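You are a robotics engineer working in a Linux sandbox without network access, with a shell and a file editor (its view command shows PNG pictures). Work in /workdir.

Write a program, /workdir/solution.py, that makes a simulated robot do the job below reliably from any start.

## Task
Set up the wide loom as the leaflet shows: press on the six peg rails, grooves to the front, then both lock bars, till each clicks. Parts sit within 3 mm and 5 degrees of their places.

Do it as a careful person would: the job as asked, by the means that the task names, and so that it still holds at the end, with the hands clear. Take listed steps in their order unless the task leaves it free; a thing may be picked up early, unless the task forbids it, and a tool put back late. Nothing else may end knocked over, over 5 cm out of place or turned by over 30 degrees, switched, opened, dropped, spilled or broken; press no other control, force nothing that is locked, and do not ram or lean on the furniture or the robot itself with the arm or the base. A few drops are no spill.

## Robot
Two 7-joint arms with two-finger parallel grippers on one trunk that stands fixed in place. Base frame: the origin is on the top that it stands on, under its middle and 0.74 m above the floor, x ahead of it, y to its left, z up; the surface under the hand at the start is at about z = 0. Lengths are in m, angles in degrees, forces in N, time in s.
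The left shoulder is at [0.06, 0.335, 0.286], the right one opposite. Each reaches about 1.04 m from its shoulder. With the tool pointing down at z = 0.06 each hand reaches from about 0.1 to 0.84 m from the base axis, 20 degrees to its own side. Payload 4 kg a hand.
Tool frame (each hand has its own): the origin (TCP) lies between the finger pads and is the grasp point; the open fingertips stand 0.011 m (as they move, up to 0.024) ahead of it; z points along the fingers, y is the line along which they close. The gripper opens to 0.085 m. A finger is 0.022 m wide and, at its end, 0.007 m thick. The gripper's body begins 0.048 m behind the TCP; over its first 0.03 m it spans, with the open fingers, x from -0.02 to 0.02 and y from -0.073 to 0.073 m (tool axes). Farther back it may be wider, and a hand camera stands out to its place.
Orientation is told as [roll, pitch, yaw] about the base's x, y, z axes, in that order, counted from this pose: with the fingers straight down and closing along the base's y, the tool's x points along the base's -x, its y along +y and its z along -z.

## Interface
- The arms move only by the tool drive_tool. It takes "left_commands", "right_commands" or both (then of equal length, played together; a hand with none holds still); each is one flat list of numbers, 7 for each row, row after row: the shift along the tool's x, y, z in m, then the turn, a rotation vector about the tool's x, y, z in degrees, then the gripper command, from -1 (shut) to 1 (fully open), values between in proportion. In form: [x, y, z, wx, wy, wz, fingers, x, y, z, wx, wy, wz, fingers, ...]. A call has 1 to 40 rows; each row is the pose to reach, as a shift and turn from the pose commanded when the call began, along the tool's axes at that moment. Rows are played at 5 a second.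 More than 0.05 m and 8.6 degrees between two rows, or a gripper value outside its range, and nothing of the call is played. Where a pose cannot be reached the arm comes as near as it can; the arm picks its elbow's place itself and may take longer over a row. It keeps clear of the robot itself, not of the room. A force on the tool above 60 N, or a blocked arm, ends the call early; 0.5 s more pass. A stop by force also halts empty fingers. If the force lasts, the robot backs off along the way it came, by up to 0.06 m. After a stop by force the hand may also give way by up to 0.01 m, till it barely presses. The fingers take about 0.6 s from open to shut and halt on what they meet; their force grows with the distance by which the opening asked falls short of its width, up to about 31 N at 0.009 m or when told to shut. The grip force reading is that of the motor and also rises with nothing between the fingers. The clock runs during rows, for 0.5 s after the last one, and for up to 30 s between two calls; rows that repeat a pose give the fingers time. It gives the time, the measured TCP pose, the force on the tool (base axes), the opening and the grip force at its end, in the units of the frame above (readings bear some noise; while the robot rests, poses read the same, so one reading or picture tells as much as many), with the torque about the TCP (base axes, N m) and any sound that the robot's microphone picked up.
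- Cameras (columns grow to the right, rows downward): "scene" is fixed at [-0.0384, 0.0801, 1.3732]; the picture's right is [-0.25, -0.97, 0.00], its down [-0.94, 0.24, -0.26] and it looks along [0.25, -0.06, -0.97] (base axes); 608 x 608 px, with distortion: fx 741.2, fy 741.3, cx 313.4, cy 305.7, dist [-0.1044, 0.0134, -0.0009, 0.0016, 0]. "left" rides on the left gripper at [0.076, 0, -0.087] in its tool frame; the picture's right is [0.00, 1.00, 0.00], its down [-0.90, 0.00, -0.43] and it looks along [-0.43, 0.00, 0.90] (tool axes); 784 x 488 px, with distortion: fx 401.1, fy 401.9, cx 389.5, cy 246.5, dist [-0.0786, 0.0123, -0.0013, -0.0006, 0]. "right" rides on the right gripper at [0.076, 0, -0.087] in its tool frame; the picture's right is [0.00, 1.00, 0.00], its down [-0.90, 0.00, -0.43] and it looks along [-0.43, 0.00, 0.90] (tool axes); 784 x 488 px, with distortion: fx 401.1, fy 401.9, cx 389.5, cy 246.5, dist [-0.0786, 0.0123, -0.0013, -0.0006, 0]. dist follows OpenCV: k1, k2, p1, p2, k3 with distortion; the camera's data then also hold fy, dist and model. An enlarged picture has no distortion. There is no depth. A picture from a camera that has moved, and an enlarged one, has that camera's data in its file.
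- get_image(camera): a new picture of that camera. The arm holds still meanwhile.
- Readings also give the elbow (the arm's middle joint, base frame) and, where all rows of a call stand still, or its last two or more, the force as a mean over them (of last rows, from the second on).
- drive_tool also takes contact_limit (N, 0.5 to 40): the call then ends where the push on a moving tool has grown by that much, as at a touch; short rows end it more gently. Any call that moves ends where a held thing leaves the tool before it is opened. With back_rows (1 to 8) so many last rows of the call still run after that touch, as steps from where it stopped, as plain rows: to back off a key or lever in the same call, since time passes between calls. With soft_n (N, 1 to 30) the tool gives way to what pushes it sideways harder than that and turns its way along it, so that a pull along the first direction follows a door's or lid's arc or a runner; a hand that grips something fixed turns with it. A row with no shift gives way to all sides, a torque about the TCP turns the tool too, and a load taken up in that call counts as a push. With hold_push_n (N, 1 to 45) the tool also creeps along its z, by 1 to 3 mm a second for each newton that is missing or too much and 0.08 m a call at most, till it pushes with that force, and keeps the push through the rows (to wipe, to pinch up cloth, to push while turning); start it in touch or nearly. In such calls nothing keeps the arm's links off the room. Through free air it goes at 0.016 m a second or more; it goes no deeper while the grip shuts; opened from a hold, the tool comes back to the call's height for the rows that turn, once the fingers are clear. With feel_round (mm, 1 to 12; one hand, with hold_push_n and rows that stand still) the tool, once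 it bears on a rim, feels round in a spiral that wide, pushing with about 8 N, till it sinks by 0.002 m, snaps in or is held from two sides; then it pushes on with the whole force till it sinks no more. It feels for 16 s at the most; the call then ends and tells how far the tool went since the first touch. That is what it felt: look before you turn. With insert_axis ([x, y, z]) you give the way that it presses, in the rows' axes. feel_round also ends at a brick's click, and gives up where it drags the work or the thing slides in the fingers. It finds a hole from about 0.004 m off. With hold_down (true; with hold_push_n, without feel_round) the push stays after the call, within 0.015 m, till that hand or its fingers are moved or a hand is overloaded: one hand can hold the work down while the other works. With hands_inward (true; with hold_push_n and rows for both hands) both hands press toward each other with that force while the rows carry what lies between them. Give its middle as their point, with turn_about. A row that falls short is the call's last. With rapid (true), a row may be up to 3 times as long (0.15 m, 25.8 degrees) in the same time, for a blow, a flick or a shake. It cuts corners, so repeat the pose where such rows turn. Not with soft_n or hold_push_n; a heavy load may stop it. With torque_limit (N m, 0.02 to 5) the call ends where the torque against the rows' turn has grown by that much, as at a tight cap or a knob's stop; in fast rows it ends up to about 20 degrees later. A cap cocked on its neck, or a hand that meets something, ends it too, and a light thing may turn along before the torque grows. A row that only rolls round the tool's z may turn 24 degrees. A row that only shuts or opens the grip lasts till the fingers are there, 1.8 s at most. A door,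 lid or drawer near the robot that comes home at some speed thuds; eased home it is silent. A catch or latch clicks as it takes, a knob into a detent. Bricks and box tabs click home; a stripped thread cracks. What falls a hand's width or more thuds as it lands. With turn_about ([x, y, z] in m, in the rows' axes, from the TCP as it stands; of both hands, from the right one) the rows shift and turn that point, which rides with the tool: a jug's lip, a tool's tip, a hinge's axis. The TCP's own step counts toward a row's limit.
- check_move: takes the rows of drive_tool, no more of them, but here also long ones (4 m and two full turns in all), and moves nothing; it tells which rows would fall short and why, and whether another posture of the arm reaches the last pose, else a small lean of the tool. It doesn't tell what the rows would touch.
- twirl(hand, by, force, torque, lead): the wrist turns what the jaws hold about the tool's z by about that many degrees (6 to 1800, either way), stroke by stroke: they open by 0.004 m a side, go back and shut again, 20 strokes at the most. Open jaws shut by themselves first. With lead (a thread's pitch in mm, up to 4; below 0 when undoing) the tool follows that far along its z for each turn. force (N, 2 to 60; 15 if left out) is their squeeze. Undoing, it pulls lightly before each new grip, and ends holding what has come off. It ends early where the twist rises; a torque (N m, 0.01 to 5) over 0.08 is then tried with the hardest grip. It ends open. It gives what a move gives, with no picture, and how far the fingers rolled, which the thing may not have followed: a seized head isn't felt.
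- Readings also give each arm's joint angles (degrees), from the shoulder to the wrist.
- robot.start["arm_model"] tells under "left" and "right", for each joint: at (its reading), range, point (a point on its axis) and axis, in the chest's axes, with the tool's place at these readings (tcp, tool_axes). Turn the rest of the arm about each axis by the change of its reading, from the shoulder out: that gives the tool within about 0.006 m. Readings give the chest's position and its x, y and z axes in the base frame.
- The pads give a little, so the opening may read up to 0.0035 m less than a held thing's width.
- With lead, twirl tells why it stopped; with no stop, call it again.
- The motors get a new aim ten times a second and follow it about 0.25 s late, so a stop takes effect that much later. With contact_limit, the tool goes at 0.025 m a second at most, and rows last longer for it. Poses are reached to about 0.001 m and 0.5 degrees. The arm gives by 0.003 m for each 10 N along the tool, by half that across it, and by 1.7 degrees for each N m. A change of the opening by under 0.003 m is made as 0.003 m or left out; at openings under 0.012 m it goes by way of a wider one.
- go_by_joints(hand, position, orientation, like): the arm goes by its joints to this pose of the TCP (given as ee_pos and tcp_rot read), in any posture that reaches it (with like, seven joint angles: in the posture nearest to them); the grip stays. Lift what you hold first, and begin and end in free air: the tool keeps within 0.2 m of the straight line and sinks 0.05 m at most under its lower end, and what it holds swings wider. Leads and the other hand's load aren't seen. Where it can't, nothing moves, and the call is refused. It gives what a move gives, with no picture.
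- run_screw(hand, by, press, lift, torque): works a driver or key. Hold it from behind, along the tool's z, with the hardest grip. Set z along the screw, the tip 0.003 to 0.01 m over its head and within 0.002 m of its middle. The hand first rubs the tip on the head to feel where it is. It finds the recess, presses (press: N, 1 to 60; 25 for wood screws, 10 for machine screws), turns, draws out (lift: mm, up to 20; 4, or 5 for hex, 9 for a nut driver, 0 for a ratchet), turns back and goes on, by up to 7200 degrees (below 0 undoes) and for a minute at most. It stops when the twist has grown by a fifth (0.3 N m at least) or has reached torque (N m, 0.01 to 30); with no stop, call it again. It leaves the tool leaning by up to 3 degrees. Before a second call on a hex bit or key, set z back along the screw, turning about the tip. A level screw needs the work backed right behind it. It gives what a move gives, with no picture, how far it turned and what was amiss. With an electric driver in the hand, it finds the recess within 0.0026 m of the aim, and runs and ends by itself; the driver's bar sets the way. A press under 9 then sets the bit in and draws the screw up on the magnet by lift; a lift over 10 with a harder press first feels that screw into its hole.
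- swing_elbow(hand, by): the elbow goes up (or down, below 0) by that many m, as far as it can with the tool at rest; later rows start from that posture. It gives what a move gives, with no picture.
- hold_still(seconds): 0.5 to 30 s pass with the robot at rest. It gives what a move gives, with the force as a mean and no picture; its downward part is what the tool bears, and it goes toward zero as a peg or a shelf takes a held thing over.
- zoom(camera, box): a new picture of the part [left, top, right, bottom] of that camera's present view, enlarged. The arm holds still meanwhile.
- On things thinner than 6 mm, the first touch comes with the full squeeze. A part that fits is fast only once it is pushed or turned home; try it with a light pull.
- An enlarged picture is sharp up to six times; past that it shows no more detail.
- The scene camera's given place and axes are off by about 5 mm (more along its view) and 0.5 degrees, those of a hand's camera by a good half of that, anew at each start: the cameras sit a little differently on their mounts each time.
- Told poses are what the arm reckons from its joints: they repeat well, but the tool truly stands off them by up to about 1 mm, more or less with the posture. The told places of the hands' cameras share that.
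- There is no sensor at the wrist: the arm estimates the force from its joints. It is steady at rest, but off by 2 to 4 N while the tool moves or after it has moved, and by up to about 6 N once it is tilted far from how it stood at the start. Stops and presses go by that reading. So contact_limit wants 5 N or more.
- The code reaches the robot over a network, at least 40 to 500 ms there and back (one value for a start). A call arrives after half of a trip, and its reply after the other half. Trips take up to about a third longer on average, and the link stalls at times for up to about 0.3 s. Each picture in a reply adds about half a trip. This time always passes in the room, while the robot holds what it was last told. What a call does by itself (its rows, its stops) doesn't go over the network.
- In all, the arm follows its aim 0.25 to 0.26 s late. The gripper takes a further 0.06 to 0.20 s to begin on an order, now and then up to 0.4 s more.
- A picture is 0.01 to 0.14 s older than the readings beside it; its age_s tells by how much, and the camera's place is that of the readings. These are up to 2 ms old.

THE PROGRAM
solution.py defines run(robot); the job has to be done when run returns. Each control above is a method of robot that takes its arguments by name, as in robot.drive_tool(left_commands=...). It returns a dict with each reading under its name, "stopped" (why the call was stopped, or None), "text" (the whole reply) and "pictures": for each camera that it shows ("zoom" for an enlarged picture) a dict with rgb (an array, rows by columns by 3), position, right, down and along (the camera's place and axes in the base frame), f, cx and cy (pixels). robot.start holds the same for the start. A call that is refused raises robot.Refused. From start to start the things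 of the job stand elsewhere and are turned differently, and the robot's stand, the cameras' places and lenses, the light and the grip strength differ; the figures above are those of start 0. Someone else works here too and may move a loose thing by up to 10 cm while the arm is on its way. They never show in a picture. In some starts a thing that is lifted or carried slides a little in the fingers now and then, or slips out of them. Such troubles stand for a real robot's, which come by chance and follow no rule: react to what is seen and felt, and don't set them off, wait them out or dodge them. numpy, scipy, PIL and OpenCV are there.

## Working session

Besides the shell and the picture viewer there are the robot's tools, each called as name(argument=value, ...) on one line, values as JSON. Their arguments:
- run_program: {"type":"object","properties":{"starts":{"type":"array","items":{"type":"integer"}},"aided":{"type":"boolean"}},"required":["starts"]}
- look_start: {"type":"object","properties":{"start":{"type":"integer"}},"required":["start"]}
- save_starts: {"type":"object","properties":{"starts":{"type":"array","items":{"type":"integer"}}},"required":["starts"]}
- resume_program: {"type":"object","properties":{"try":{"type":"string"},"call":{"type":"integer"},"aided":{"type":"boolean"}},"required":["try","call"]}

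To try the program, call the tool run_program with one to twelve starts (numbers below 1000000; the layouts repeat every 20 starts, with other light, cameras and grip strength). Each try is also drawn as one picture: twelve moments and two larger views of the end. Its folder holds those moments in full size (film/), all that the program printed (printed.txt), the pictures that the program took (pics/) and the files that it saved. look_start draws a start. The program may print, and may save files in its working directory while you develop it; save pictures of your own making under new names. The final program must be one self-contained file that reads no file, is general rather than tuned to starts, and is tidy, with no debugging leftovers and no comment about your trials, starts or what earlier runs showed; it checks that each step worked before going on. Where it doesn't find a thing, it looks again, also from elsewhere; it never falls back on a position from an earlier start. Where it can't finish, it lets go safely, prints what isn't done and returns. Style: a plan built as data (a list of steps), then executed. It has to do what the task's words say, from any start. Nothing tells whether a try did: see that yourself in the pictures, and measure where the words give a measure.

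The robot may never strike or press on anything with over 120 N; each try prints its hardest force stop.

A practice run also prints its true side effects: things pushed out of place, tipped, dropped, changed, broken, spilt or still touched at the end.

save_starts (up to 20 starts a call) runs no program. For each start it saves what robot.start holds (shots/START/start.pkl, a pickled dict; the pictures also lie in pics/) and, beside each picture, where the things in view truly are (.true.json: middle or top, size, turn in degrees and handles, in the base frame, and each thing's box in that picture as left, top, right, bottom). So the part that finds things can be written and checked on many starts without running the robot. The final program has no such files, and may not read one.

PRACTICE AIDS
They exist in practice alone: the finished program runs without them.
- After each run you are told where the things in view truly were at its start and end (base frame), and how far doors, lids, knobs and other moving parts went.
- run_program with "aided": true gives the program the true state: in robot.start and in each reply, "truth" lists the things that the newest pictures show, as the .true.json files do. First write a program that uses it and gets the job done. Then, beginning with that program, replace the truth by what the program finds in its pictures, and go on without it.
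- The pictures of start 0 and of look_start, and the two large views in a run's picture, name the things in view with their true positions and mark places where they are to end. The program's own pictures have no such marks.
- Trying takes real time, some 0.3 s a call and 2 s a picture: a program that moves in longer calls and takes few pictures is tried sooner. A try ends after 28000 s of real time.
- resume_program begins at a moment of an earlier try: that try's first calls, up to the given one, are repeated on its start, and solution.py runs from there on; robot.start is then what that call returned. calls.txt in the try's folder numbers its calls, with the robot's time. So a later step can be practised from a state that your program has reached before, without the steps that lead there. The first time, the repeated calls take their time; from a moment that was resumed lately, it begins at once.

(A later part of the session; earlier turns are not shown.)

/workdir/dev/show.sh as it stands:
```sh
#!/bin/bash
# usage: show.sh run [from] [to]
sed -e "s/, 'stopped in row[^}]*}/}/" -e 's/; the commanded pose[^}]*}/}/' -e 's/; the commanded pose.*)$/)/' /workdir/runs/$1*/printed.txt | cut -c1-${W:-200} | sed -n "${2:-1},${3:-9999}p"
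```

```bash
cd /workdir && ls runs dev v | head -80; cat dev/dbg.py dev/sheet.py; dev/show.sh 007_start1 | head -150
```

```text
dev:
base.py
cam.py
dbg.py
exp1.py
exp_wiggle.py
kin.py
log.py
m1.py
m2.py
m3.py
m4.py
m5.py
sheet.py
show.sh
t1.py
t2.py
t3.py
t4.py
vis0.py

runs:
002_start0
003_start0
004_start0
005_start0
006_start0
007_start0
007_start1
007_start3
008_start1
009_start1
010_start1

v:
a.png
leaf.png
leaf_.png
m92.png
m93.png
o.png
o2.png
o3.txt
o92a.png
o92b.png
o93a.png
o93b.png
plate_.png
rails2_.png
rails_.png
sc0.png
sc1.png
sc2.png
sc3.png
import sys,json,glob; sys.path.insert(0,'.')
from solution import *
from solution import _f as F
CAM=rigid(np.c_[[0,1,0],[-0.9,0,-0.43],[-0.43,0,0.9]],[0.076,0,-0.087])
def pics(run): return sorted(glob.glob(f'runs/{run}*/pics/*.png'))
def rawpic(f):
    p=json.load(open(f[:-4]+'.json')); p['rgb']=cv2.imread(f)[:,:,::-1]; return p
def load(f,err=np.eye(4),opening=None):
    name=f[:-4].split('_')[-1]
    import os
    p0=rawpic(os.path.dirname(f)+f'/000_{name}.png')
    v=View(rawpic(f),white_balance(p0['rgb']),err)
    u,_,w=np.linalg.svd(CAM[:3,:3]); c=rigid(u@w,CAM[:3,3])
    v.tool=v.told@inverse(c)
    if opening is not None: v=v.without_fingers(v.tool,opening)
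    return v
def P(x,y,z,yaw=0,p=0,r=0): return rigid(Rotation.from_euler('ZXY',[yaw,p,r],degrees=True).as_matrix(),np.array([x,y,z])*MM)
def overlay(v,items,S=2,gain=1.3):
    im=np.clip(v.rgb*gain,0,255).astype(np.uint8)[:,:,::-1].copy(); im[~v.usable]//=2
    im=cv2.resize(im,None,fx=S,fy=S,interpolation=cv2.INTER_CUBIC)
    for shape,pose in items:
        pts,px,n,own=outline(v,shape,pose)
        off=edge_offsets(v,px,n,np.array([s.colour for s in shape])[own],3) if len(px) else []
        for p,o in zip(px,off):
            c=(0,255,0) if abs(o)<1.5 else (0,255,255) if np.isfinite(o) else (0,0,255)
            cv2.circle(im,tuple(np.round((p+.5)*S-.5).astype(int).tolist()),1,c,-1)
    return im
def maskim(v):
    im=np.zeros(v.rgb.shape,np.uint8)
    for k,c in dict(grey=(90,90,90),mint=(150,220,150),pink=(180,100,255),blue=(255,80,0),purple=(200,0,160)).items(): im[v.mask(k)]=c
    return im
import sys,glob,cv2,numpy as np
run=sys.argv[1]; fs=sorted(glob.glob(f'runs/{run}*/pics/*.png'))
sel=eval(sys.argv[2]); cols=int(sys.argv[3]) if len(sys.argv)>3 else 3; sc=float(sys.argv[4]) if len(sys.argv)>4 else 0.65
ims=[]
for i in sel:
    im=cv2.resize(cv2.imread(fs[i]),(int(784*sc),int(488*sc)),interpolation=cv2.INTER_AREA); cv2.putText(im,f'{i} '+fs[i].split('/')[-1][:-4],(4,16),0,.5,(0,255,255)); ims.append(im)
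while len(ims)%cols: ims.append(ims[0]*0)
cv2.imwrite('v/a.png',np.vstack([np.hstack(ims[k:k+cols]) for k in range(0,len(ims),cols)])); print(len(fs))
  14#6 plate [m0.86 q0.54 n496]
  22#9 sighting [m0.81 q0.61 n544]
  25#11 sighting [m0.85 q0.46 n604]
  28#13 sighting [m0.82 q0.60 n566]
  31#15 sighting [m0.84 q0.52 n615]
  31#15 mount right <-1.6 1.7 -2.5|y-0.1 p-0.2 r0.0> <228.6 22.4 16.0|y-93.3 p0.0 r0.0> 0.5353
  40#19 stock pink <276.5 -199.0 8.0|y-85.2 p0.0 r0.0>
  40#19 stock blue <287.5 -328.2 8.0|y-85.4 p0.0 r0.0>
  40#19 stock purple <414.7 -252.6 8.0|y4.8 p0.0 r0.0>
  40#19 stock pink <283.3 -264.7 12.6|y-85.4 p1.9 r-3.2>
  46#22 plate [m0.85 q0.63 n494]
  60#26 sighting [m0.81 q0.59 n597]
  66#29 sighting [m0.78 q0.63 n560]
  69#31 sighting [m0.78 q0.60 n559]
  72#33 sighting [m0.88 q0.46 n576]
  72#33 mount left <-1.1 0.4 -3.8|y-0.1 p0.0 r0.3> <229.8 20.6 16.0|y-93.1 p0.0 r0.0> 0.63
  81#38 stock pink <276.5 -199.0 8.0|y-85.2 p0.0 r0.0>
  81#38 stock blue <287.5 -328.2 8.0|y-85.4 p0.0 r0.0>
  81#38 stock purple <414.7 -252.6 8.0|y4.8 p0.0 r0.0>
  81#38 stock pink <283.3 -264.7 12.6|y-85.4 p1.9 r-3.2>
  81#38 stock pink <243.2 225.4 8.0|y-100.7 p0.0 r0.0>
  81#38 stock blue <257.2 289.2 12.8|y-100.8 p2.2 r3.1>
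  81#38 stock blue <269.9 352.2 11.3|y-100.8 p0.3 r0.6>
  81#38 stock purple <386.3 264.7 8.0|y169.3 p0.0 r0.0>
  84#40 examining [m0.99 q0.11 n378] <-1.1 1.3 0.1|y0.0 p-0.0 r-0.3>
  87#42 examining [m0.93 q0.22 n476] <-0.2 -0.2 -0.3|y0.1 p-0.0 r-0.3>
  87#42 examined pink 2 108 <243.3 226.1 7.0|y-100.6 p0.0 r0.4> <243.3 226.0 8.0|y-100.6 p0.0 r0.0>
  103#48 pick right [m0.99 q0.47 n412] <-1.3 -1.0 0.0|y-0.3 p-0.0 r-0.0> <0.0 -18.0 25.3|y90.0 p0.0 r180.0> 0 0.5857
  109#51 grip 0.012 [0.0001, 0.0001, -0.0004] [-0.4, -1.4, -0.4]
  112#54 load [m0.89 q0.36 n329] <-0.4 -0.1 -1.8|y-0.2 p-0.6 r-0.1>
  112#54 plate [m0.88 q0.41 n553]
  112#54 line up 2.73 <2.1 1.0 50.2|y-0.4 p-0.7 r-0.2> <228.3 22.7 16.1|y-93.3 p0.0 r0.0>
  115#56 load [m0.89 q0.36 n277] <-0.1 -0.3 0.6|y0.0 p-0.4 r1.0>
  115#56 plate [m0.88 q0.43 n531]
  115#56 line up 0.65 <-0.4 -0.2 9.8|y0.2 p-0.5 r1.3> <228.3 22.7 16.3|y-93.3 p-0.0 r0.1>
  119#58 press [0.2149, 0.0979, 0.0421] [0.3, -1.0, 1.3] None
  120#59 press [0.2149, 0.098, 0.0419] [-0.5, -2.6, 6.7] None
  122#60 press [0.2148, 0.098, 0.0417] [-1.3, -4.7, 13.6] None
  123#61 press [0.2146, 0.098, 0.0409] [-2.4, -7.1, 19.9] snap
  124#62 press [0.2146, 0.098, 0.0409] [-2.7, -8.6, 24.8] None
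pink rail in lane 1: clicked home
  132#68 examining [m0.98 q0.17 n473] <-0.3 -0.1 0.2|y-0.1 p0.0 r-0.0>
  139#71 examining [m0.94 q0.37 n481] <0.4 0.2 -0.2|y0.1 p-0.1 r-0.4>
  139#71 examined pink 2 202 <276.7 -199.1 7.5|y-85.2 p0.1 r-0.3> <276.7 -199.1 8.0|y-85.2 p0.0 r0.0>
  141#73 pick right [m1.00 q0.68 n418] <0.0 -0.2 0.0|y0.0 p0.0 r0.1> <0.0 18.0 25.3|y-90.0 p0.0 r180.0> 0 0.5452
  146#76 grip 0.012 [0.0009, 0.0004, -0.0001] [0.7, -1.3, -0.2]
  151#79 load [m0.86 q0.38 n322] <0.1 -1.1 -1.6|y0.0 p0.8 r0.2>
  151#79 plate [m0.92 q0.43 n897]
  151#79 line up 0.81 <-0.4 -0.6 50.2|y0.2 p0.7 r0.2> <228.7 22.0 16.1|y-93.3 p0.0 r-0.1>
  154#81 load [m0.91 q0.34 n357] <-0.4 0.0 0.2|y0.0 p0.8 r0.5>
  154#81 plate [m0.88 q0.64 n959]
  154#81 line up 0.64 <-0.1 0.4 10.3|y-0.3 p1.0 r0.6> <228.4 22.2 16.0|y-93.3 p0.1 r-0.1>
  157#83 press [0.2489, 0.0363, 0.0417] [2.1, -3.4, 7.4] None
  159#84 press [0.2489, 0.0363, 0.0416] [1.5, -4.8, 12.8] None
  160#85 press [0.2489, 0.0363, 0.0415] [0.6, -6.4, 19.5] None
  161#86 press [0.2484, 0.0362, 0.0406] [0.1, -6.7, 23.3] snap
  163#87 press [0.2484, 0.0362, 0.0406] [-0.6, -8.2, 29.8] None
pink rail in lane 3: clicked home
  171#93 examining [m0.96 q0.25 n484] <-1.6 -1.0 -4.5|y0.3 p-1.8 r3.3>
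  173#95 examining [m0.95 q0.25 n486] <-0.9 -1.3 -4.5|y0.3 p-1.9 r2.9>
  173#95 examined pink 2 187 <282.1 -263.8 7.4|y-85.2 p0.0 r0.1> <282.1 -263.8 8.0|y-85.2 p0.0 r0.0>
  175#97 pick right [m0.99 q0.65 n400] <0.4 -0.4 0.0|y0.0 p0.1 r0.1> <0.0 20.9 26.5|y-90.0 p0.0 r173.0> 0.42 0.5815
  180#100 grip 0.012 [0.0005, -0.0, 0.0002] [0.9, -0.7, -1.1]
  185#103 load [m0.95 q0.27 n318] <0.5 -0.8 -1.3|y-0.4 p-0.2 r0.1>
  185#103 plate [m0.90 q0.44 n1416]
  185#103 line up 1.2 <-0.8 -0.3 50.6|y-0.3 p-0.1 r0.1> <228.6 22.2 15.8|y-93.4 p0.0 r0.0>
  188#105 load [m0.87 q0.42 n312] <-0.7 0.6 0.6|y0.3 p0.7 r0.2>
  188#105 plate [m0.85 q0.63 n1336]
  188#105 line up 1.12 <0.8 0.3 11.0|y0.2 p0.6 r0.3> <228.7 22.2 15.9|y-93.3 p-0.0 r-0.1>
  189#107 load [m0.85 q0.45 n316] <0.1 -0.3 0.3|y0.0 p0.1 r0.2>
  189#107 plate [m0.85 q0.61 n1307]
  189#107 line up 0.74 <-0.3 0.1 10.2|y-0.3 p0.2 r-0.1> <228.5 22.1 15.9|y-93.3 p-0.0 r-0.1>
  193#109 press [0.2477, -0.0237, 0.0434] [1.4, -3.6, 9.5] None
  194#110 press [0.2477, -0.0237, 0.0433] [0.4, -5.1, 18.1] None
  196#111 press [0.2476, -0.0239, 0.0424] [-0.5, -5.5, 21.6] snap
  197#112 press [0.2477, -0.0238, 0.0424] [-1.1, -6.3, 30.6] None
pink rail in lane 5: clicked home
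  214#121 examining [m0.95 q0.21 n456] <-1.8 -1.6 -3.5|y0.2 p-0.4 r-0.7>
  216#123 examining [m0.89 q0.37 n375] <-0.9 -2.2 -3.1|y0.3 p-0.4 r-0.6>
  216#123 examined blue 2 60 <268.3 354.0 7.0|y-100.6 p-0.1 r0.1> <268.3 354.0 8.0|y-100.6 p0.0 r0.0>
  218#125 pick left [m0.99 q0.14 n440] <0.2 -0.4 -0.0|y-0.0 p0.0 r0.1> <0.0 20.9 26.5|y-90.0 p0.0 r173.0> 0.42 0.7321
  224#128 grip 0.012 [0.0007, 0.0, 0.0003] [-0.6, -1.1, 1.2]
  228#131 load [m0.94 q0.22 n267] <1.1 -1.5 -1.0|y0.4 p-0.6 r-0.5>
  228#131 plate [m0.82 q0.67 n1538]
  228#131 line up 3.53 <0.1 -3.5 50.3|y0.1 p-0.7 r-0.9> <230.1 20.7 16.1|y-93.1 p0.1 r0.3>
  231#133 load [m0.90 q0.29 n275] <0.3 -0.0 -0.0|y-0.0 p0.1 r-0.3>
  231#133 plate [m0.75 q0.75 n1493]
  231#133 line up 0.96 <-0.8 0.6 10.4|y0.1 p0.5 r0.2> <229.9 20.6 15.7|y-93.1 p-0.0 r0.0>
  235#135 press [0.2545, 0.0651, 0.0434] [-2.2, 1.1, 9.9] None
  236#136 press [0.2542, 0.0648, 0.0425] [-3.3, 2.2, 16.3] snap
  238#137 press [0.2542, 0.0648, 0.0425] [-3.7, 3.1, 23.8] None
blue rail in lane 2: clicked home
  245#142 examining [m0.94 q0.22 n468] <-0.5 -1.2 -4.9|y0.0 p-2.3 r-3.3>
  248#144 examining [m0.89 q0.34 n470] <0.2 -2.0 -4.7|y0.1 p-2.2 r-3.1>
  248#144 examined blue 2 53 <255.9 289.9 7.3|y-100.6 p-0.0 r0.2> <255.9 289.9 8.0|y-100.6 p0.0 r0.0>
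  250#146 pick left [m0.98 q0.15 n409] <-0.0 -0.6 -0.0|y-0.1 p0.1 r0.1> <0.0 23.8 27.2|y-90.0 p0.0 r166.0> 0.84 0.9942
  255#149 grip 0.012 [0.0005, -0.0002, -0.0001] [1.0, -1.1, 0.4]
  260#152 load [m0.91 q0.25 n251] <0.6 -0.5 -0.5|y-0.1 p-0.1 r-0.1>
  260#152 plate [m0.63 q1.04 n2000]
  260#152 line up 1.01 <0.9 -1.0 49.9|y-0.1 p0.3 r0.4> <230.2 20.8 15.9|y-93.1 p0.0 r-0.2>
  264#154 load [m0.89 q0.37 n256] <0.3 -0.2 -0.3|y0.2 p0.1 r0.0>
  264#154 plate [m0.65 q1.07 n1946]
  264#154 line up 0.29 <0.0 0.3 10.6|y-0.0 p-0.1 r-0.2> <229.8 20.7 15.7|y-93.1 p0.0 r-0.0>
  270#156 press [0.2536, 0.0047, 0.046] [-1.5, 1.5, 13.6] None
  272#157 press [0.2536, 0.0047, 0.046] [-2.2, 2.8, 21.4] None
  273#158 press [0.2536, 0.0047, 0.0459] [-2.8, 4.2, 28.7] None
  274#159 press [0.2535, 0.0047, 0.0458] [-3.5, 5.5, 36.1] None
  276#160 REPLY left {'stopped': 'stopped in row 3 (left hand): the force on the tool passed its limit at 60 N (the readings are from after the stop)} [0.2539, 0.0053, 0.0419] [27.9, 45.0, -34.3, 109.
  276#160 press [0.2539, 0.0053, 0.0419] [-0.8, -1.2, 3.0] None
  277#161 REPLY left {'stops so far': '1, the hardest at 60 N'} [0.254, 0.0053, 0.042] [27.9, 45.0, -34.3, 109.0, 18.8, 42.5, -67.6]
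  278#162 REPLY left {'stops so far': '1, the hardest at 60 N'} [0.2545, 0.0052, 0.0562] [27.3, 43.5, -35.2, 108.6, 17.8, 44.5, -67.0]
  278#163 load [m0.88 q0.38 n248] <-0.0 -1.0 2.9|y0.2 p-0.2 r-0.4>
  278#163 plate [m0.67 q1.03 n1943]
  278#163 line up 0.65 <-0.4 -0.1 15.3|y0.1 p-0.3 r0.0> <229.8 20.5 15.9|y-93.1 p0.0 r0.0>
  282#164 REPLY left {'stops so far': '1, the hardest at 60 N'} [0.2536, 0.0046, 0.0509] [27.8, 44.1, -34.8, 108.6, 18.0, 43.8, -67.3]
  282#165 load [m0.90 q0.38 n248] <0.5 0.4 0.3|y-0.0 p-0.0 r-0.0>
  282#165 plate [m0.62 q1.10 n1961]
  282#165 line up 0.89 <0.7 -0.7 10.5|y0.1 p-0.4 r0.0> <229.9 20.6 15.6|y-93.1 p0.0 r0.0>
  287#166 REPLY left {'stops so far': '1, the hardest at 60 N'} [0.2542, 0.0048, 0.0421] [28.0, 45.2, -34.2, 108.7, 18.4, 42.8, -67.1]
  289#167 REPLY left {'stops so far': '1, the hardest at 60 N'} [0.2539, 0.0049, 0.0419] [28.3, 44.8, -33.9, 109.3, 18.7, 42.0, -67.5]
  289#167 press [0.2539, 0.0049, 0.0419] [-1.7, 0.9, 13.4] None
  290#168 REPLY left {'stops so far': '1, the hardest at 60 N'} [0.2539, 0.0049, 0.0418] [28.4, 44.7, -33.8, 109.4, 18.8, 41.9, -67.5]
  290#168 press [0.2539, 0.0049, 0.0418] [-2.4, 2.3, 21.0] None
  291#169 REPLY left {'stops so far': '1, the hardest at 60 N'} [0.2539, 0.0049, 0.0418] [28.5, 44.7, -33.7, 109.4, 18.8, 41.9, -67.5]
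  291#169 press [0.2539, 0.0049, 0.0418] [-3.2, 3.8, 28.6] None
  292#170 REPLY left {'stops so far': '1, the hardest at 60 N'} [0.2538, 0.0048, 0.0418] [28.6, 44.6, -33.7, 109.4, 18.8, 41.8, -67.6]
  292#170 press [0.2538, 0.0048, 0.0418] [-3.8, 4.8, 33.4] None
  294#171 REPLY left {'stops so far': '1, the hardest at 60 N'} [0.2538, 0.0048, 0.0417] [28.7, 44.6, -33.6, 109.5, 18.8, 41.8, -67.6]
  294#171 press [0.2538, 0.0048, 0.0417] [-4.6, 6.2, 40.9] None
  295#172 REPLY left {'stops so far': '1, the hardest at 60 N'} [0.254, 0.0048, 0.042] [28.4, 44.7, -33.7, 109.2, 18.5, 42.1, -67.2]
  297#173 REPLY left {'stops so far': '1, the hardest at 60 N'} [0.2537, 0.0047, 0.0539] [28.0, 43.4, -34.4, 108.8, 17.5, 43.9, -66.8]
  297#174 load [m0.89 q0.37 n251] <-0.2 0.0 -0.0|y0.1 p-0.1 r-0.2>
  297#174 plate [m0.67 q1.04 n1955]
  297#174 line up 0.44 <0.3 -0.4 13.4|y0.0 p-0.1 r-0.1> <229.9 20.5 15.6|y-93.1 p0.0 r-0.0>
  302#175 REPLY left {'stops so far': '1, the hardest at 60 N'} [0.2536, 0.005, 0.042] [28.6, 44.6, -33.5, 109.3, 18.2, 42.0, -67.0]
  303#176 REPLY left {'stops so far': '1, the hardest at 60 N'} [0.2536, 0.005, 0.0419] [28.6, 44.6, -33.4, 109.4, 18.2, 41.9, -67.0]
  303#176 press [0.2536, 0.005, 0.0419] [-1.9, 0.6, 13.7] None
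  304#177 REPLY left {'stops so far': '1, the hardest at 60 N'} [0.2535, 0.005, 0.0419] [28.7, 44.5, -33.4, 109.4, 18.2, 41.8, -67.0]
  304#177 press [0.2535, 0.005, 0.0419] [-2.5, 1.7, 18.7] None
  306#178 REPLY left {'stops so far': '1, the hardest at 60 N'} [0.2535, 0.005, 0.0418] [28.8, 44.5, -33.3, 109.4, 18.2, 41.7, -67.1]
  306#178 press [0.2535, 0.005, 0.0418] [-3.3, 3.2, 26.1] None
  307#179 REPLY left {'stops so far': '1, the hardest at 60 N'} [0.2535, 0.005, 0.0418] [28.9, 44.4, -33.2, 109.5, 18.3, 41.7, -67.1]
  307#179 press [0.2535, 0.005, 0.0418] [-4.2, 4.6, 33.6] None
  308#180 REPLY left {'stops so far': '1, the hardest at 60 N'} [0.2534, 0.0049, 0.0417] [29.0, 44.4, -33.1, 109.5, 18.3, 41.6, -67.2]
  308#180 press [0.2534, 0.0049, 0.0417] [-5.1, 6.0, 41.2] None
  310#181 REPLY left {'stops so far': '1, the hardest at 60 N'} [0.2536, 0.005, 0.0419] [28.0, 45.0, -34.5, 109.2, 19.3, 42.2, -67.9]
  311#182 REPLY left {'stops so far': '1, the hardest at 60 N'} [0.2541, 0.005, 0.0562] [27.4, 43.4, -35.4, 108.7, 18.1, 44.4, -67.4]
press on the blue rail in lane 4: the blue rail in lane 4 did not click
  313#183 REPLY left {'stops so far': '1, the hardest at 60 N'} [0.254, 0.0053, 0.0957] [25.7, 39.1, -37.7, 107.0, 15.1, 50.0, -65.8]
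  315#184 REPLY left {'stops so far': '1, the hardest at 60 N'} [0.3019, -0.1963, 0.0883] [44.9, 56.8, -31.2, 65.3, 14.1, 68.3, -75.0]
```

View /workdir/start0/pics/000_scene.png

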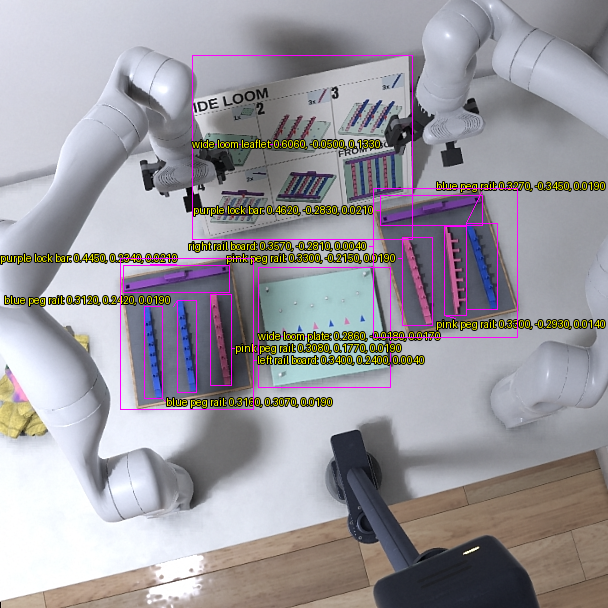

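```bash
cd /workdir && dev/show.sh 007_start1 150 400 | grep -v "stops so far" | head -120; cat dev/exp_wiggle.py; for r in 008 009 010; do echo == $r; dev/show.sh ${r}_start1 | head -60; done
```

```text
  336#195 plate [m0.90 q0.45 n687]
  339#197 examining [m0.94 q0.24 n478] <-0.1 -0.5 -0.4|y-0.2 p-0.2 r-0.6>
  341#199 examining [m0.91 q0.35 n472] <0.1 -0.2 -0.5|y-0.0 p-0.0 r-0.0>
  341#199 examined blue 2 126 <275.9 -197.3 7.3|y-85.6 p0.0 r-0.6> <275.9 -197.3 8.0|y-85.6 p0.0 r0.0>
  343#201 pick right [m1.00 q0.31 n414] <0.2 -0.5 -0.0|y-0.0 p0.0 r0.1> <0.0 18.0 25.3|y-90.0 p0.0 r180.0> 0 0.5453
  349#204 grip 0.012 [-0.0002, -0.0002, 0.0001] [-0.1, -1.0, -0.6]
  353#207 load [m0.89 q0.33 n377] <-0.0 0.2 -2.1|y-0.1 p1.5 r0.9>
  353#207 plate [m0.80 q0.78 n1700]
  353#207 line up 0.87 <-0.7 0.9 49.8|y-0.0 p1.4 r1.3> <229.1 22.2 16.5|y-93.4 p0.0 r-0.1>
  356#209 load [m0.89 q0.39 n375] <-0.2 -0.2 -0.5|y0.0 p1.0 r0.4>
  356#209 plate [m0.71 q0.91 n1919]
  356#209 line up 0.02 <-0.0 -0.0 9.6|y-0.0 p1.0 r0.4> <228.7 22.3 15.9|y-93.4 p0.0 r-0.0>
  360#211 press [0.2461, 0.0069, 0.0448] [0.2, -2.4, 9.6] None
  361#212 press [0.2464, 0.0068, 0.0438] [0.2, -3.5, 13.6] None
  362#213 press [0.2465, 0.0068, 0.0437] [-0.4, -5.1, 21.7] None
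  364#214 press [0.2465, 0.0068, 0.0436] [-0.8, -6.5, 28.9] None
  365#215 press [0.2463, 0.0068, 0.0404] [-1.7, -5.5, 25.9] snap
  366#216 press [0.2462, 0.0067, 0.0403] [-2.7, -7.2, 33.7] None
blue rail in lane 4: clicked home
  374#222 examining [m0.93 q0.27 n479] <0.4 -0.0 -0.3|y0.1 p-0.1 r-0.7>
  377#224 examining [m0.88 q0.40 n473] <0.9 -0.7 -0.5|y0.3 p-0.0 r-0.3>
  377#224 examined blue 2 99 <287.2 -328.9 7.2|y-85.2 p0.1 r-0.1> <287.2 -328.9 8.0|y-85.2 p0.0 r0.0>
  379#226 pick right [m1.00 q0.36 n407] <-0.1 0.1 -0.0|y-0.1 p0.1 r0.1> <0.0 20.9 26.5|y-90.0 p0.0 r173.0> 0.42 0.5771
  384#229 grip 0.012 [-0.0001, -0.0002, 0.0002] [0.7, -2.5, 0.0]
  389#232 load [m0.88 q0.41 n313] <-0.2 -0.4 -0.8|y-0.3 p-0.6 r0.1>
  389#232 plate [m0.82 q0.80 n2411]
  389#232 line up 1.17 <0.3 -1.2 50.2|y-0.0 p-0.4 r0.4> <229.0 22.7 15.9|y-93.3 p-0.1 r-0.1>
  392#234 load [m0.85 q0.52 n317] <0.1 0.2 0.1|y0.1 p0.2 r0.1>
  392#234 plate [m0.62 q1.21 n1906]
  392#234 line up 0.74 <0.7 -0.4 9.5|y-0.0 p0.1 r0.2> <229.0 22.5 16.2|y-93.3 p-0.2 r-0.4>
  399#236 press [0.2456, -0.0536, 0.0438] [-0.7, 0.9, 4.6] None
  400#237 press [0.2457, -0.0536, 0.0435] [-1.5, 1.1, 12.0] None
  402#238 press [0.2455, -0.0536, 0.0425] [-3.8, -0.3, 18.0] snap
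  403#239 press [0.2455, -0.0536, 0.0425] [-4.6, -1.5, 25.9] None
blue rail in lane 6: clicked home
  418#247 examining [m1.00 q0.03 n245] <-0.3 0.2 -0.5|y0.0 p0.1 r0.9>
  420#249 examining [m1.00 q0.02 n310] <-0.3 -1.0 0.2|y0.2 p-0.1 r0.4>
  420#249 examined purple 2 0 <386.7 264.7 7.9|y169.4 p0.1 r0.5> <386.7 264.7 8.0|y169.4 p0.0 r0.0>
  428#252 pick left [m0.99 q0.18 n330] <0.3 -0.1 -0.0|y0.0 p0.1 r-0.0> <0.0 22.0 36.8|y-90.0 p0.0 r180.0> 1.008 1.183
  432#255 grip 0.0099 [0.0002, -0.0004, 0.0003] [-0.5, 0.0, 1.7]
  437#258 load [m0.97 q0.20 n270] <-0.9 -0.9 0.0|y-0.1 p-0.8 r-0.1>
  437#258 plate [m0.82 q0.86 n2303]
  437#258 line up 2.28 <1.0 -2.3 48.4|y-0.2 p-0.8 r-0.3> <230.4 21.5 15.9|y-93.1 p0.0 r-0.5>
  440#260 load [m0.98 q0.17 n267] <0.1 0.4 -0.2|y-0.0 p0.4 r0.0>
  440#260 plate [m0.70 q1.15 n2142]
  440#260 line up 0.79 <0.3 0.8 20.8|y-0.2 p0.9 r-0.4> <230.9 21.7 15.0|y-93.1 p0.3 r-0.0>
  448#262 press [0.1454, 0.0038, 0.058] [-1.9, 1.0, 15.1] None
  449#263 press [0.1452, 0.0037, 0.057] [-1.9, 2.4, 21.6] snap
  450#264 press [0.1451, 0.0036, 0.0569] [-1.5, 3.6, 29.3] None
front lock bar: clicked home
press on the back lock bar: the left arm did not get through (it fell short)
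press on the back lock bar: the left arm did not get through (it fell short)
press on the back lock bar: the left arm did not get through (it fell short)
press on the back lock bar: the left arm did not get through (it fell short)
press on the back lock bar: the left arm did not get through (it fell short)
press on the back lock bar: the left arm did not get through (it fell short)
press on the back lock bar: the left arm did not get through (it fell short)
press on the back lock bar: the left arm did not get through (it fell short)
press on the back lock bar: the left arm did not get through (it fell short)
press on the back lock bar: the left arm did not get through (it fell short)
Not done: press on the back lock bar; inspect the loom; clear the hands
cpu 29.3
import numpy as np
from scipy.spatial.transform import Rotation as Rot
HAND='left'; RAD=0.0008
def run(robot):
    h=HAND
    r=robot.hold_still(seconds=0.5); print(r[h+'_ee_pos'], r[h+'_tcp_rot'])
    R=Rot.from_euler('xyz',r[h+'_tcp_rot'],degrees=True).as_matrix()@np.diag([-1.,1,-1])
    def go(vs,tag):
        r=robot.drive_tool(**{h+'_commands':[float(x) for v in vs for x in (*(R.T@v),0,0,0,-1)]})
        print(tag, r[h+'_ee_pos'], r[h+'_ft_force'], r.get('heard'), r['stopped']); return r
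    go([[0,0,-.0105*s] for s in np.linspace(0,1,9)[1:]],'down')
    for k in range(6):
        for a in range(0,360,90):
            d=np.array([np.cos(np.radians(a)),np.sin(np.radians(a)),0])*RAD
            go([d]*2,f'   out {a}'); r=go([-d]*2,'   back')
            if r.get('heard'): return
        r=go([[0,0,-.0015]]*2,'press')
        if r.get('heard'): return
        if k>=1: 
            for j in range(4):
                r=go([[0,0,-.002]]*2,'press')
            return
== 008
hover wide loom plate [0.229, 0.022, 0.017] -93.0 0 [0.0, 0.033]
hover blue peg rail [0.229, 0.007, 0.039] -93.0 0 [0.027, 0.051]
Traceback (most recent call last):
  File "solution.py", line 7, in run
    r=robot.get_image(camera='left'); show(r,'hover'); print(r['left_ee_pos'], r['left_tcp_rot'])
                                                             ~^^^^^^^^^^^^^^^
KeyError: 'left_ee_pos'
== 009
hover wide loom plate [0.229, 0.022, 0.017] -93.0 0 [0.0, 0.033]
hover blue peg rail [0.229, 0.007, 0.039] -93.0 0 [0.027, 0.051]
[0.2539, 0.0053, 0.0545] [0.2, -14.1, 176.8]
0.005 [0.2542, 0.0049, 0.0492] [0.2, -14.1, 176.8] [0.3, -0.3, 0.2] [0.21, -0.04, 0.15] 0.012 36.0 None
    wide loom plate [0.229, 0.022, 0.017] -93.0 0 [0.0, 0.033]
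    blue peg rail [0.229, 0.007, 0.034] -93.0 0 [0.022, 0.045]
0.002 [0.2543, 0.0049, 0.0469] [0.2, -14.1, 176.8] [0.3, -0.6, 0.6] [0.31, -0.06, 0.1] 0.012 35.3 None
    wide loom plate [0.229, 0.022, 0.017] -93.0 0 [0.0, 0.033]
    blue peg rail [0.229, 0.007, 0.032] -93.0 0 [0.02, 0.043]
0.002 [0.2538, 0.0049, 0.0461] [0.2, -14.2, 176.8] [-0.1, -0.7, 3.0] [0.35, -0.03, 0.09] 0.012 35.6 None
    wide loom plate [0.229, 0.022, 0.017] -93.0 0 [0.0, 0.033]
    blue peg rail [0.228, 0.007, 0.031] -93.0 0 [0.019, 0.042]
0.002 [0.2538, 0.0048, 0.0461] [0.2, -14.2, 176.8] [-2.1, 0.3, 9.2] [0.39, 0.03, 0.08] 0.012 35.5 None
    wide loom plate [0.229, 0.022, 0.017] -93.0 0 [0.0, 0.033]
    blue peg rail [0.228, 0.007, 0.031] -93.0 0 [0.019, 0.042]
0.002 [0.2536, 0.005, 0.0459] [0.2, -14.2, 176.7] [-2.5, 1.2, 14.2] [0.44, 0.03, 0.07] 0.012 36.4 None
    wide loom plate [0.229, 0.022, 0.017] -93.0 0 [0.0, 0.033]
    blue peg rail [0.228, 0.007, 0.031] -93.0 0 [0.019, 0.042]
0.002 [0.2536, 0.005, 0.0459] [0.1, -14.2, 176.7] [-2.7, 1.7, 16.8] [0.45, 0.04, 0.05] 0.012 36.0 None
    wide loom plate [0.229, 0.022, 0.017] -93.0 0 [0.0, 0.033]
    blue peg rail [0.228, 0.007, 0.031] -93.0 0 [0.019, 0.042]
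0.002 [0.2536, 0.005, 0.0459] [0.1, -14.2, 176.7] [-3.1, 2.6, 21.8] [0.49, 0.09, 0.05] 0.012 35.5 None
    wide loom plate [0.229, 0.022, 0.017] -93.0 0 [0.0, 0.033]
    blue peg rail [0.228, 0.007, 0.03] -93.0 0 [0.019, 0.042]
0.002 [0.2536, 0.005, 0.0458] [0.1, -14.2, 176.7] [-3.6, 3.5, 26.5] [0.51, 0.09, 0.07] 0.012 36.0 None
    wide loom plate [0.229, 0.022, 0.017] -93.0 0 [0.0, 0.033]
    blue peg rail [0.228, 0.007, 0.03] -93.0 0 [0.019, 0.042]
0.002 [0.2535, 0.005, 0.0457] [0.1, -14.2, 176.7] [-4.0, 4.2, 31.4] [0.54, 0.13, 0.05] 0.012 35.7 None
    wide loom plate [0.229, 0.022, 0.017] -93.0 0 [0.0, 0.033]
    blue peg rail [0.228, 0.007, 0.03] -93.0 0 [0.019, 0.042]
== 010
[0.2539, 0.0053, 0.0545] [0.2, -14.1, 176.8]
down [0.2535, 0.005, 0.0459] [-2.0, -0.1, 5.1] None None
   out 0 [0.2535, 0.005, 0.0458] [-1.9, 0.3, 6.8] None None
   back [0.2535, 0.005, 0.0458] [-2.0, 0.3, 6.4] None None
   out 90 [0.2535, 0.0051, 0.0458] [-2.0, -1.2, 5.9] None None
   back [0.2535, 0.005, 0.0458] [-1.9, 0.1, 6.4] None None
   out 180 [0.2535, 0.005, 0.0458] [-0.5, 0.2, 5.3] None None
   back [0.2535, 0.005, 0.0458] [-1.9, 0.3, 6.4] None None
   out 270 [0.2535, 0.005, 0.0458] [-1.8, 1.8, 6.9] None None
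   back [0.2536, 0.0054, 0.044] [-1.7, -0.8, 4.8] None None
press [0.2536, 0.0053, 0.0439] [-2.7, -0.3, 6.5] None None
   out 0 [0.2536, 0.0053, 0.0439] [-2.7, -0.3, 6.5] None None
   back [0.2536, 0.0053, 0.0439] [-2.6, -0.3, 6.6] None None
   out 90 [0.2536, 0.0053, 0.0439] [-2.7, -0.4, 6.6] None None
   back [0.2537, 0.0053, 0.0439] [-2.6, -0.4, 6.5] None None
   out 180 [0.2536, 0.0053, 0.0439] [-1.1, -0.1, 6.7] None None
   back [0.2537, 0.0053, 0.0439] [-2.8, -0.2, 6.8] None None
   out 270 [0.2537, 0.0052, 0.0438] [-2.6, 1.3, 7.3] None None
   back [0.2537, 0.0052, 0.0438] [-2.5, -0.2, 7.0] None None
press [0.2537, 0.0052, 0.0438] [-2.8, 0.2, 9.3] None None
press [0.2538, 0.0052, 0.0436] [-3.0, 1.1, 13.9] None None
press [0.2536, 0.0052, 0.0429] [-3.5, 2.3, 15.9] snap None
press [0.2536, 0.0052, 0.0429] [-4.2, 2.8, 22.0] None None
press [0.2536, 0.0052, 0.0429] [-4.7, 3.9, 26.9] None None
```

```bash
cd /workdir && cat dev/t2.py dev/t3.py dev/t4.py; ls runs/007_start1 runs/007_start1/pics | head -30; cat shots/0/pics/000_scene.true.json | head -c 2500
```

```text
from dbg import *
fs=pics('006'); E=P(-2.4,3.6,5.3,.1,-.1,-.1)
plate=P(286.3,-18,16.2,-94.6)
shape=PLATE+[s for seat in SEATS[:5] for s in moved(KINDS[seat.colour].shape,seat.pose)]
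out=[]
for i,h in ((92,50),(93,10)):
    v=load(fs[i],E,0.0118)
    k=KINDS['blue']
    r=fit(k.shape,[v],plate@SEATS[5].pose@shift(z=h*MM),spread([2,4,2],[3,1,1])); print(F(r),F(r.pose))
    a=overlay(v,[(k.shape,r.pose)])
    v.hide(pieces(k.shape,r.pose),3)
    q=fit(shape,[v],plate,spread([5,5,1],[.25,.25,2])); print(F(q),F(q.pose))
    b=overlay(v,[(shape,q.pose)])
    cv2.imwrite(f'v/o{i}a.png',a[:,500:1150]); cv2.imwrite(f'v/o{i}b.png',np.hstack([b[:,:1200],a[:,600:1050]]))
    cv2.imwrite(f'v/m{i}.png',maskim(v))
from dbg import *
fs=pics('007_start1'); E=P(-1.1,0.4,-3.8,-.1,0,.3)
plate=P(229.8,20.7,16,-93.1)
shape=PLATE+[s for seat in (SEATS[0],SEATS[1],SEATS[2],SEATS[4]) for s in moved(KINDS[seat.colour].shape,seat.pose)]
v=load(fs[43],E,0.012)
k=KINDS['blue']
r=fit(k.shape,[v],plate@SEATS[3].pose@shift(z=10*MM),spread([2,4,2],[3,1,1])); print(F(r),F(r.pose))
w=v.without(pieces(k.shape,r.pose),3)
q=fit(shape,[w],plate,spread([5,5,1],[.25,.25,2])); print(F(q),F(q.pose))
cv2.imwrite('v/o.png',overlay(w,[(shape,q.pose)],gain=1.1))
fs=pics('007_start3'); 
v=load(fs[27],P(0,0,0),0.024)
k=KINDS['pink']
r=fit(k.shape,[v],P(273.5,-184.4,8,-90),spread([8,8,8],[1,1,2]),(20,10,5,3,2)); print(F(r),F(r.pose))
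cv2.imwrite('v/o2.png',overlay(v,[(k.shape,r.pose)],S=4,gain=1.3)[300:1300,1400:2300])
from dbg import *
import pickle
S=pickle.load(open('shots/1/start.pkl','rb'))
class R: start=S
a=Arm(R,'left',Room()); c=a.chain
print(c.limits.tolist(), c.shoulder, c.wrist)
print(np.linalg.norm(c.points[3]-c.points[1]), np.linalg.norm(c.points[5]-c.points[3]))
for z in (.033,.06,.093,.12,.16,.2,.24,.27):
    row=[]
    for r in (.18,.2,.22,.24,.26,.28,.3,.33,.36,.4):
        q=c.solve(pointing_down((c.shoulder[0]+r,c.shoulder[1],z),180)); row.append('   -' if q is None else '%4.0f'%q[1])
    print(z,*row)
for st in range(20):
    S=pickle.load(open(f'shots/{st}/start.pkl','rb'))
    T=json.load(open(f'shots/{st}/pics/000_scene.true.json'))['things']
    out=[]
    for b in T:
        if 'board' in b['name']:
            B=shift(*b['centre'])@turn('z',b['yaw'])
            for t in T:
                l=apply(inverse(B),t['centre'])
                if ('rail' in t['name'] or 'bar' in t['name']) and 'board' not in t['name'] and abs(l[0])<.13 and abs(l[1])<.15: out.append('%s(%.0f,%.0f,%.0f)'%(t['name'][:2],l[0]*1e3,l[1]*1e3,wrap(t['yaw']-b['yaw'])))
            out.append('| %s'%b['size'][:2])
    print(st,[round(float(x),3) for x in S['chest position']],*out)
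    if st%5==0:
      for cam in ('left','right'):
        p=S['pictures'][cam]; g=white_balance(p['rgb']); im=cv2.GaussianBlur((p['rgb']*g).astype(np.float32),(0,0),.7)
        r,gg,b=cv2.split(im); t=r+gg+b+30; R_=(r-gg)/t; B=(b-gg)/t; h=np.degrees(np.arctan2(B,R_))%360; ch=np.hypot(R_,B)
        m=(h>280)&(h<345)&(ch>.05)
        if m.sum()>100: print('   wood',np.percentile(h[m],[10,50,90]).round(),np.percentile(ch[m],[10,50,90]).round(3))
runs/007_start1:
calls.txt
film
film.png
pics
printed.txt
solution.py

runs/007_start1/pics:
000_left.json
000_left.png
000_right.json
000_right.png
000_scene.json
000_scene.png
001_scene.json
001_scene.png
008_right.json
008_right.png
012_right.json
012_right.png
014_right.json
014_right.png
017_right.json
017_right.png
019_right.json
019_right.png
022_right.json
022_right.png
024_right.json
{"time_s": 0.0, "things": [{"name": "wide loom plate", "centre": [0.286, -0.018, 0.017], "size": [0.22, 0.2, 0.033], "yaw": -95.0, "tilt": 0, "foot_top_z": [0.0, 0.033], "box": [258, 267, 390, 387]}, {"name": "pink peg rail", "centre": [0.308, 0.177, 0.019], "size": [0.012, 0.178, 0.023], "yaw": -93.0, "tilt": 0, "foot_top_z": [0.008, 0.031], "box": [210, 294, 231, 385]}, {"name": "blue peg rail", "centre": [0.316, 0.307, 0.019], "size": [0.012, 0.178, 0.023], "yaw": -93.0, "tilt": 0, "foot_top_z": [0.008, 0.031], "box": [144, 306, 162, 398]}, {"name": "pink peg rail", "centre": [0.33, -0.293, 0.014], "size": [0.012, 0.178, 0.023], "yaw": -100.0, "tilt": 90, "foot_top_z": [0.008, 0.02], "box": [444, 226, 466, 315]}, {"name": "blue peg rail", "centre": [0.312, 0.242, 0.019], "size": [0.012, 0.178, 0.023], "yaw": -93.0, "tilt": 0, "foot_top_z": [0.008, 0.031], "box": [177, 300, 196, 392]}, {"name": "pink peg rail", "centre": [0.33, -0.215, 0.019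], "size": [0.012, 0.178, 0.023], "yaw": -91.0, "tilt": 0, "foot_top_z": [0.008, 0.031], "box": [402, 237, 432, 325]}, {"name": "blue peg rail", "centre": [0.327, -0.345, 0.019], "size": [0.012, 0.178, 0.023], "yaw": -91.0, "tilt": 0, "foot_top_z": [0.008, 0.031], "box": [466, 223, 497, 309]}, {"name": "purple lock bar", "centre": [0.445, 0.234, 0.021], "size": [0.204, 0.014, 0.026], "yaw": -93.0, "tilt": 0, "foot_top_z": [0.008, 0.034], "box": [123, 265, 229, 292]}, {"name": "purple lock bar", "centre": [0.462, -0.283, 0.021], "size": [0.204, 0.014, 0.026], "yaw": -91.0, "tilt": 0, "foot_top_z": [0.008, 0.034], "box": [380, 195, 482, 225]}, {"name": "wide loom leaflet", "centre": [0.606, -0.05, 0.133], "size": [0.42, 0.193, 0.265], "yaw": -91.0, "tilt": 0, "foot_top_z": [0.0, 0.265], "box": [192, 55, 412, 239]}, {"name": "right rail board", "centre": [0.357, -0.281, 0.004], "size": [0.22, 0.26, 0.008], "yaw": -91.0, "tilt": 0, "foot_top_z": [0.0, 0.008], "box": [373, 188, 517, 337]}, {"name": "left rail board", "centre": [0.34, 0.24, 0.004], "size": [0.22, 0.26, 0.008], "yaw": -93.0, "tilt": 0, "foot_top_z": [0.0, 0.008], "box": [120, 258, 253, 409]}]}
```

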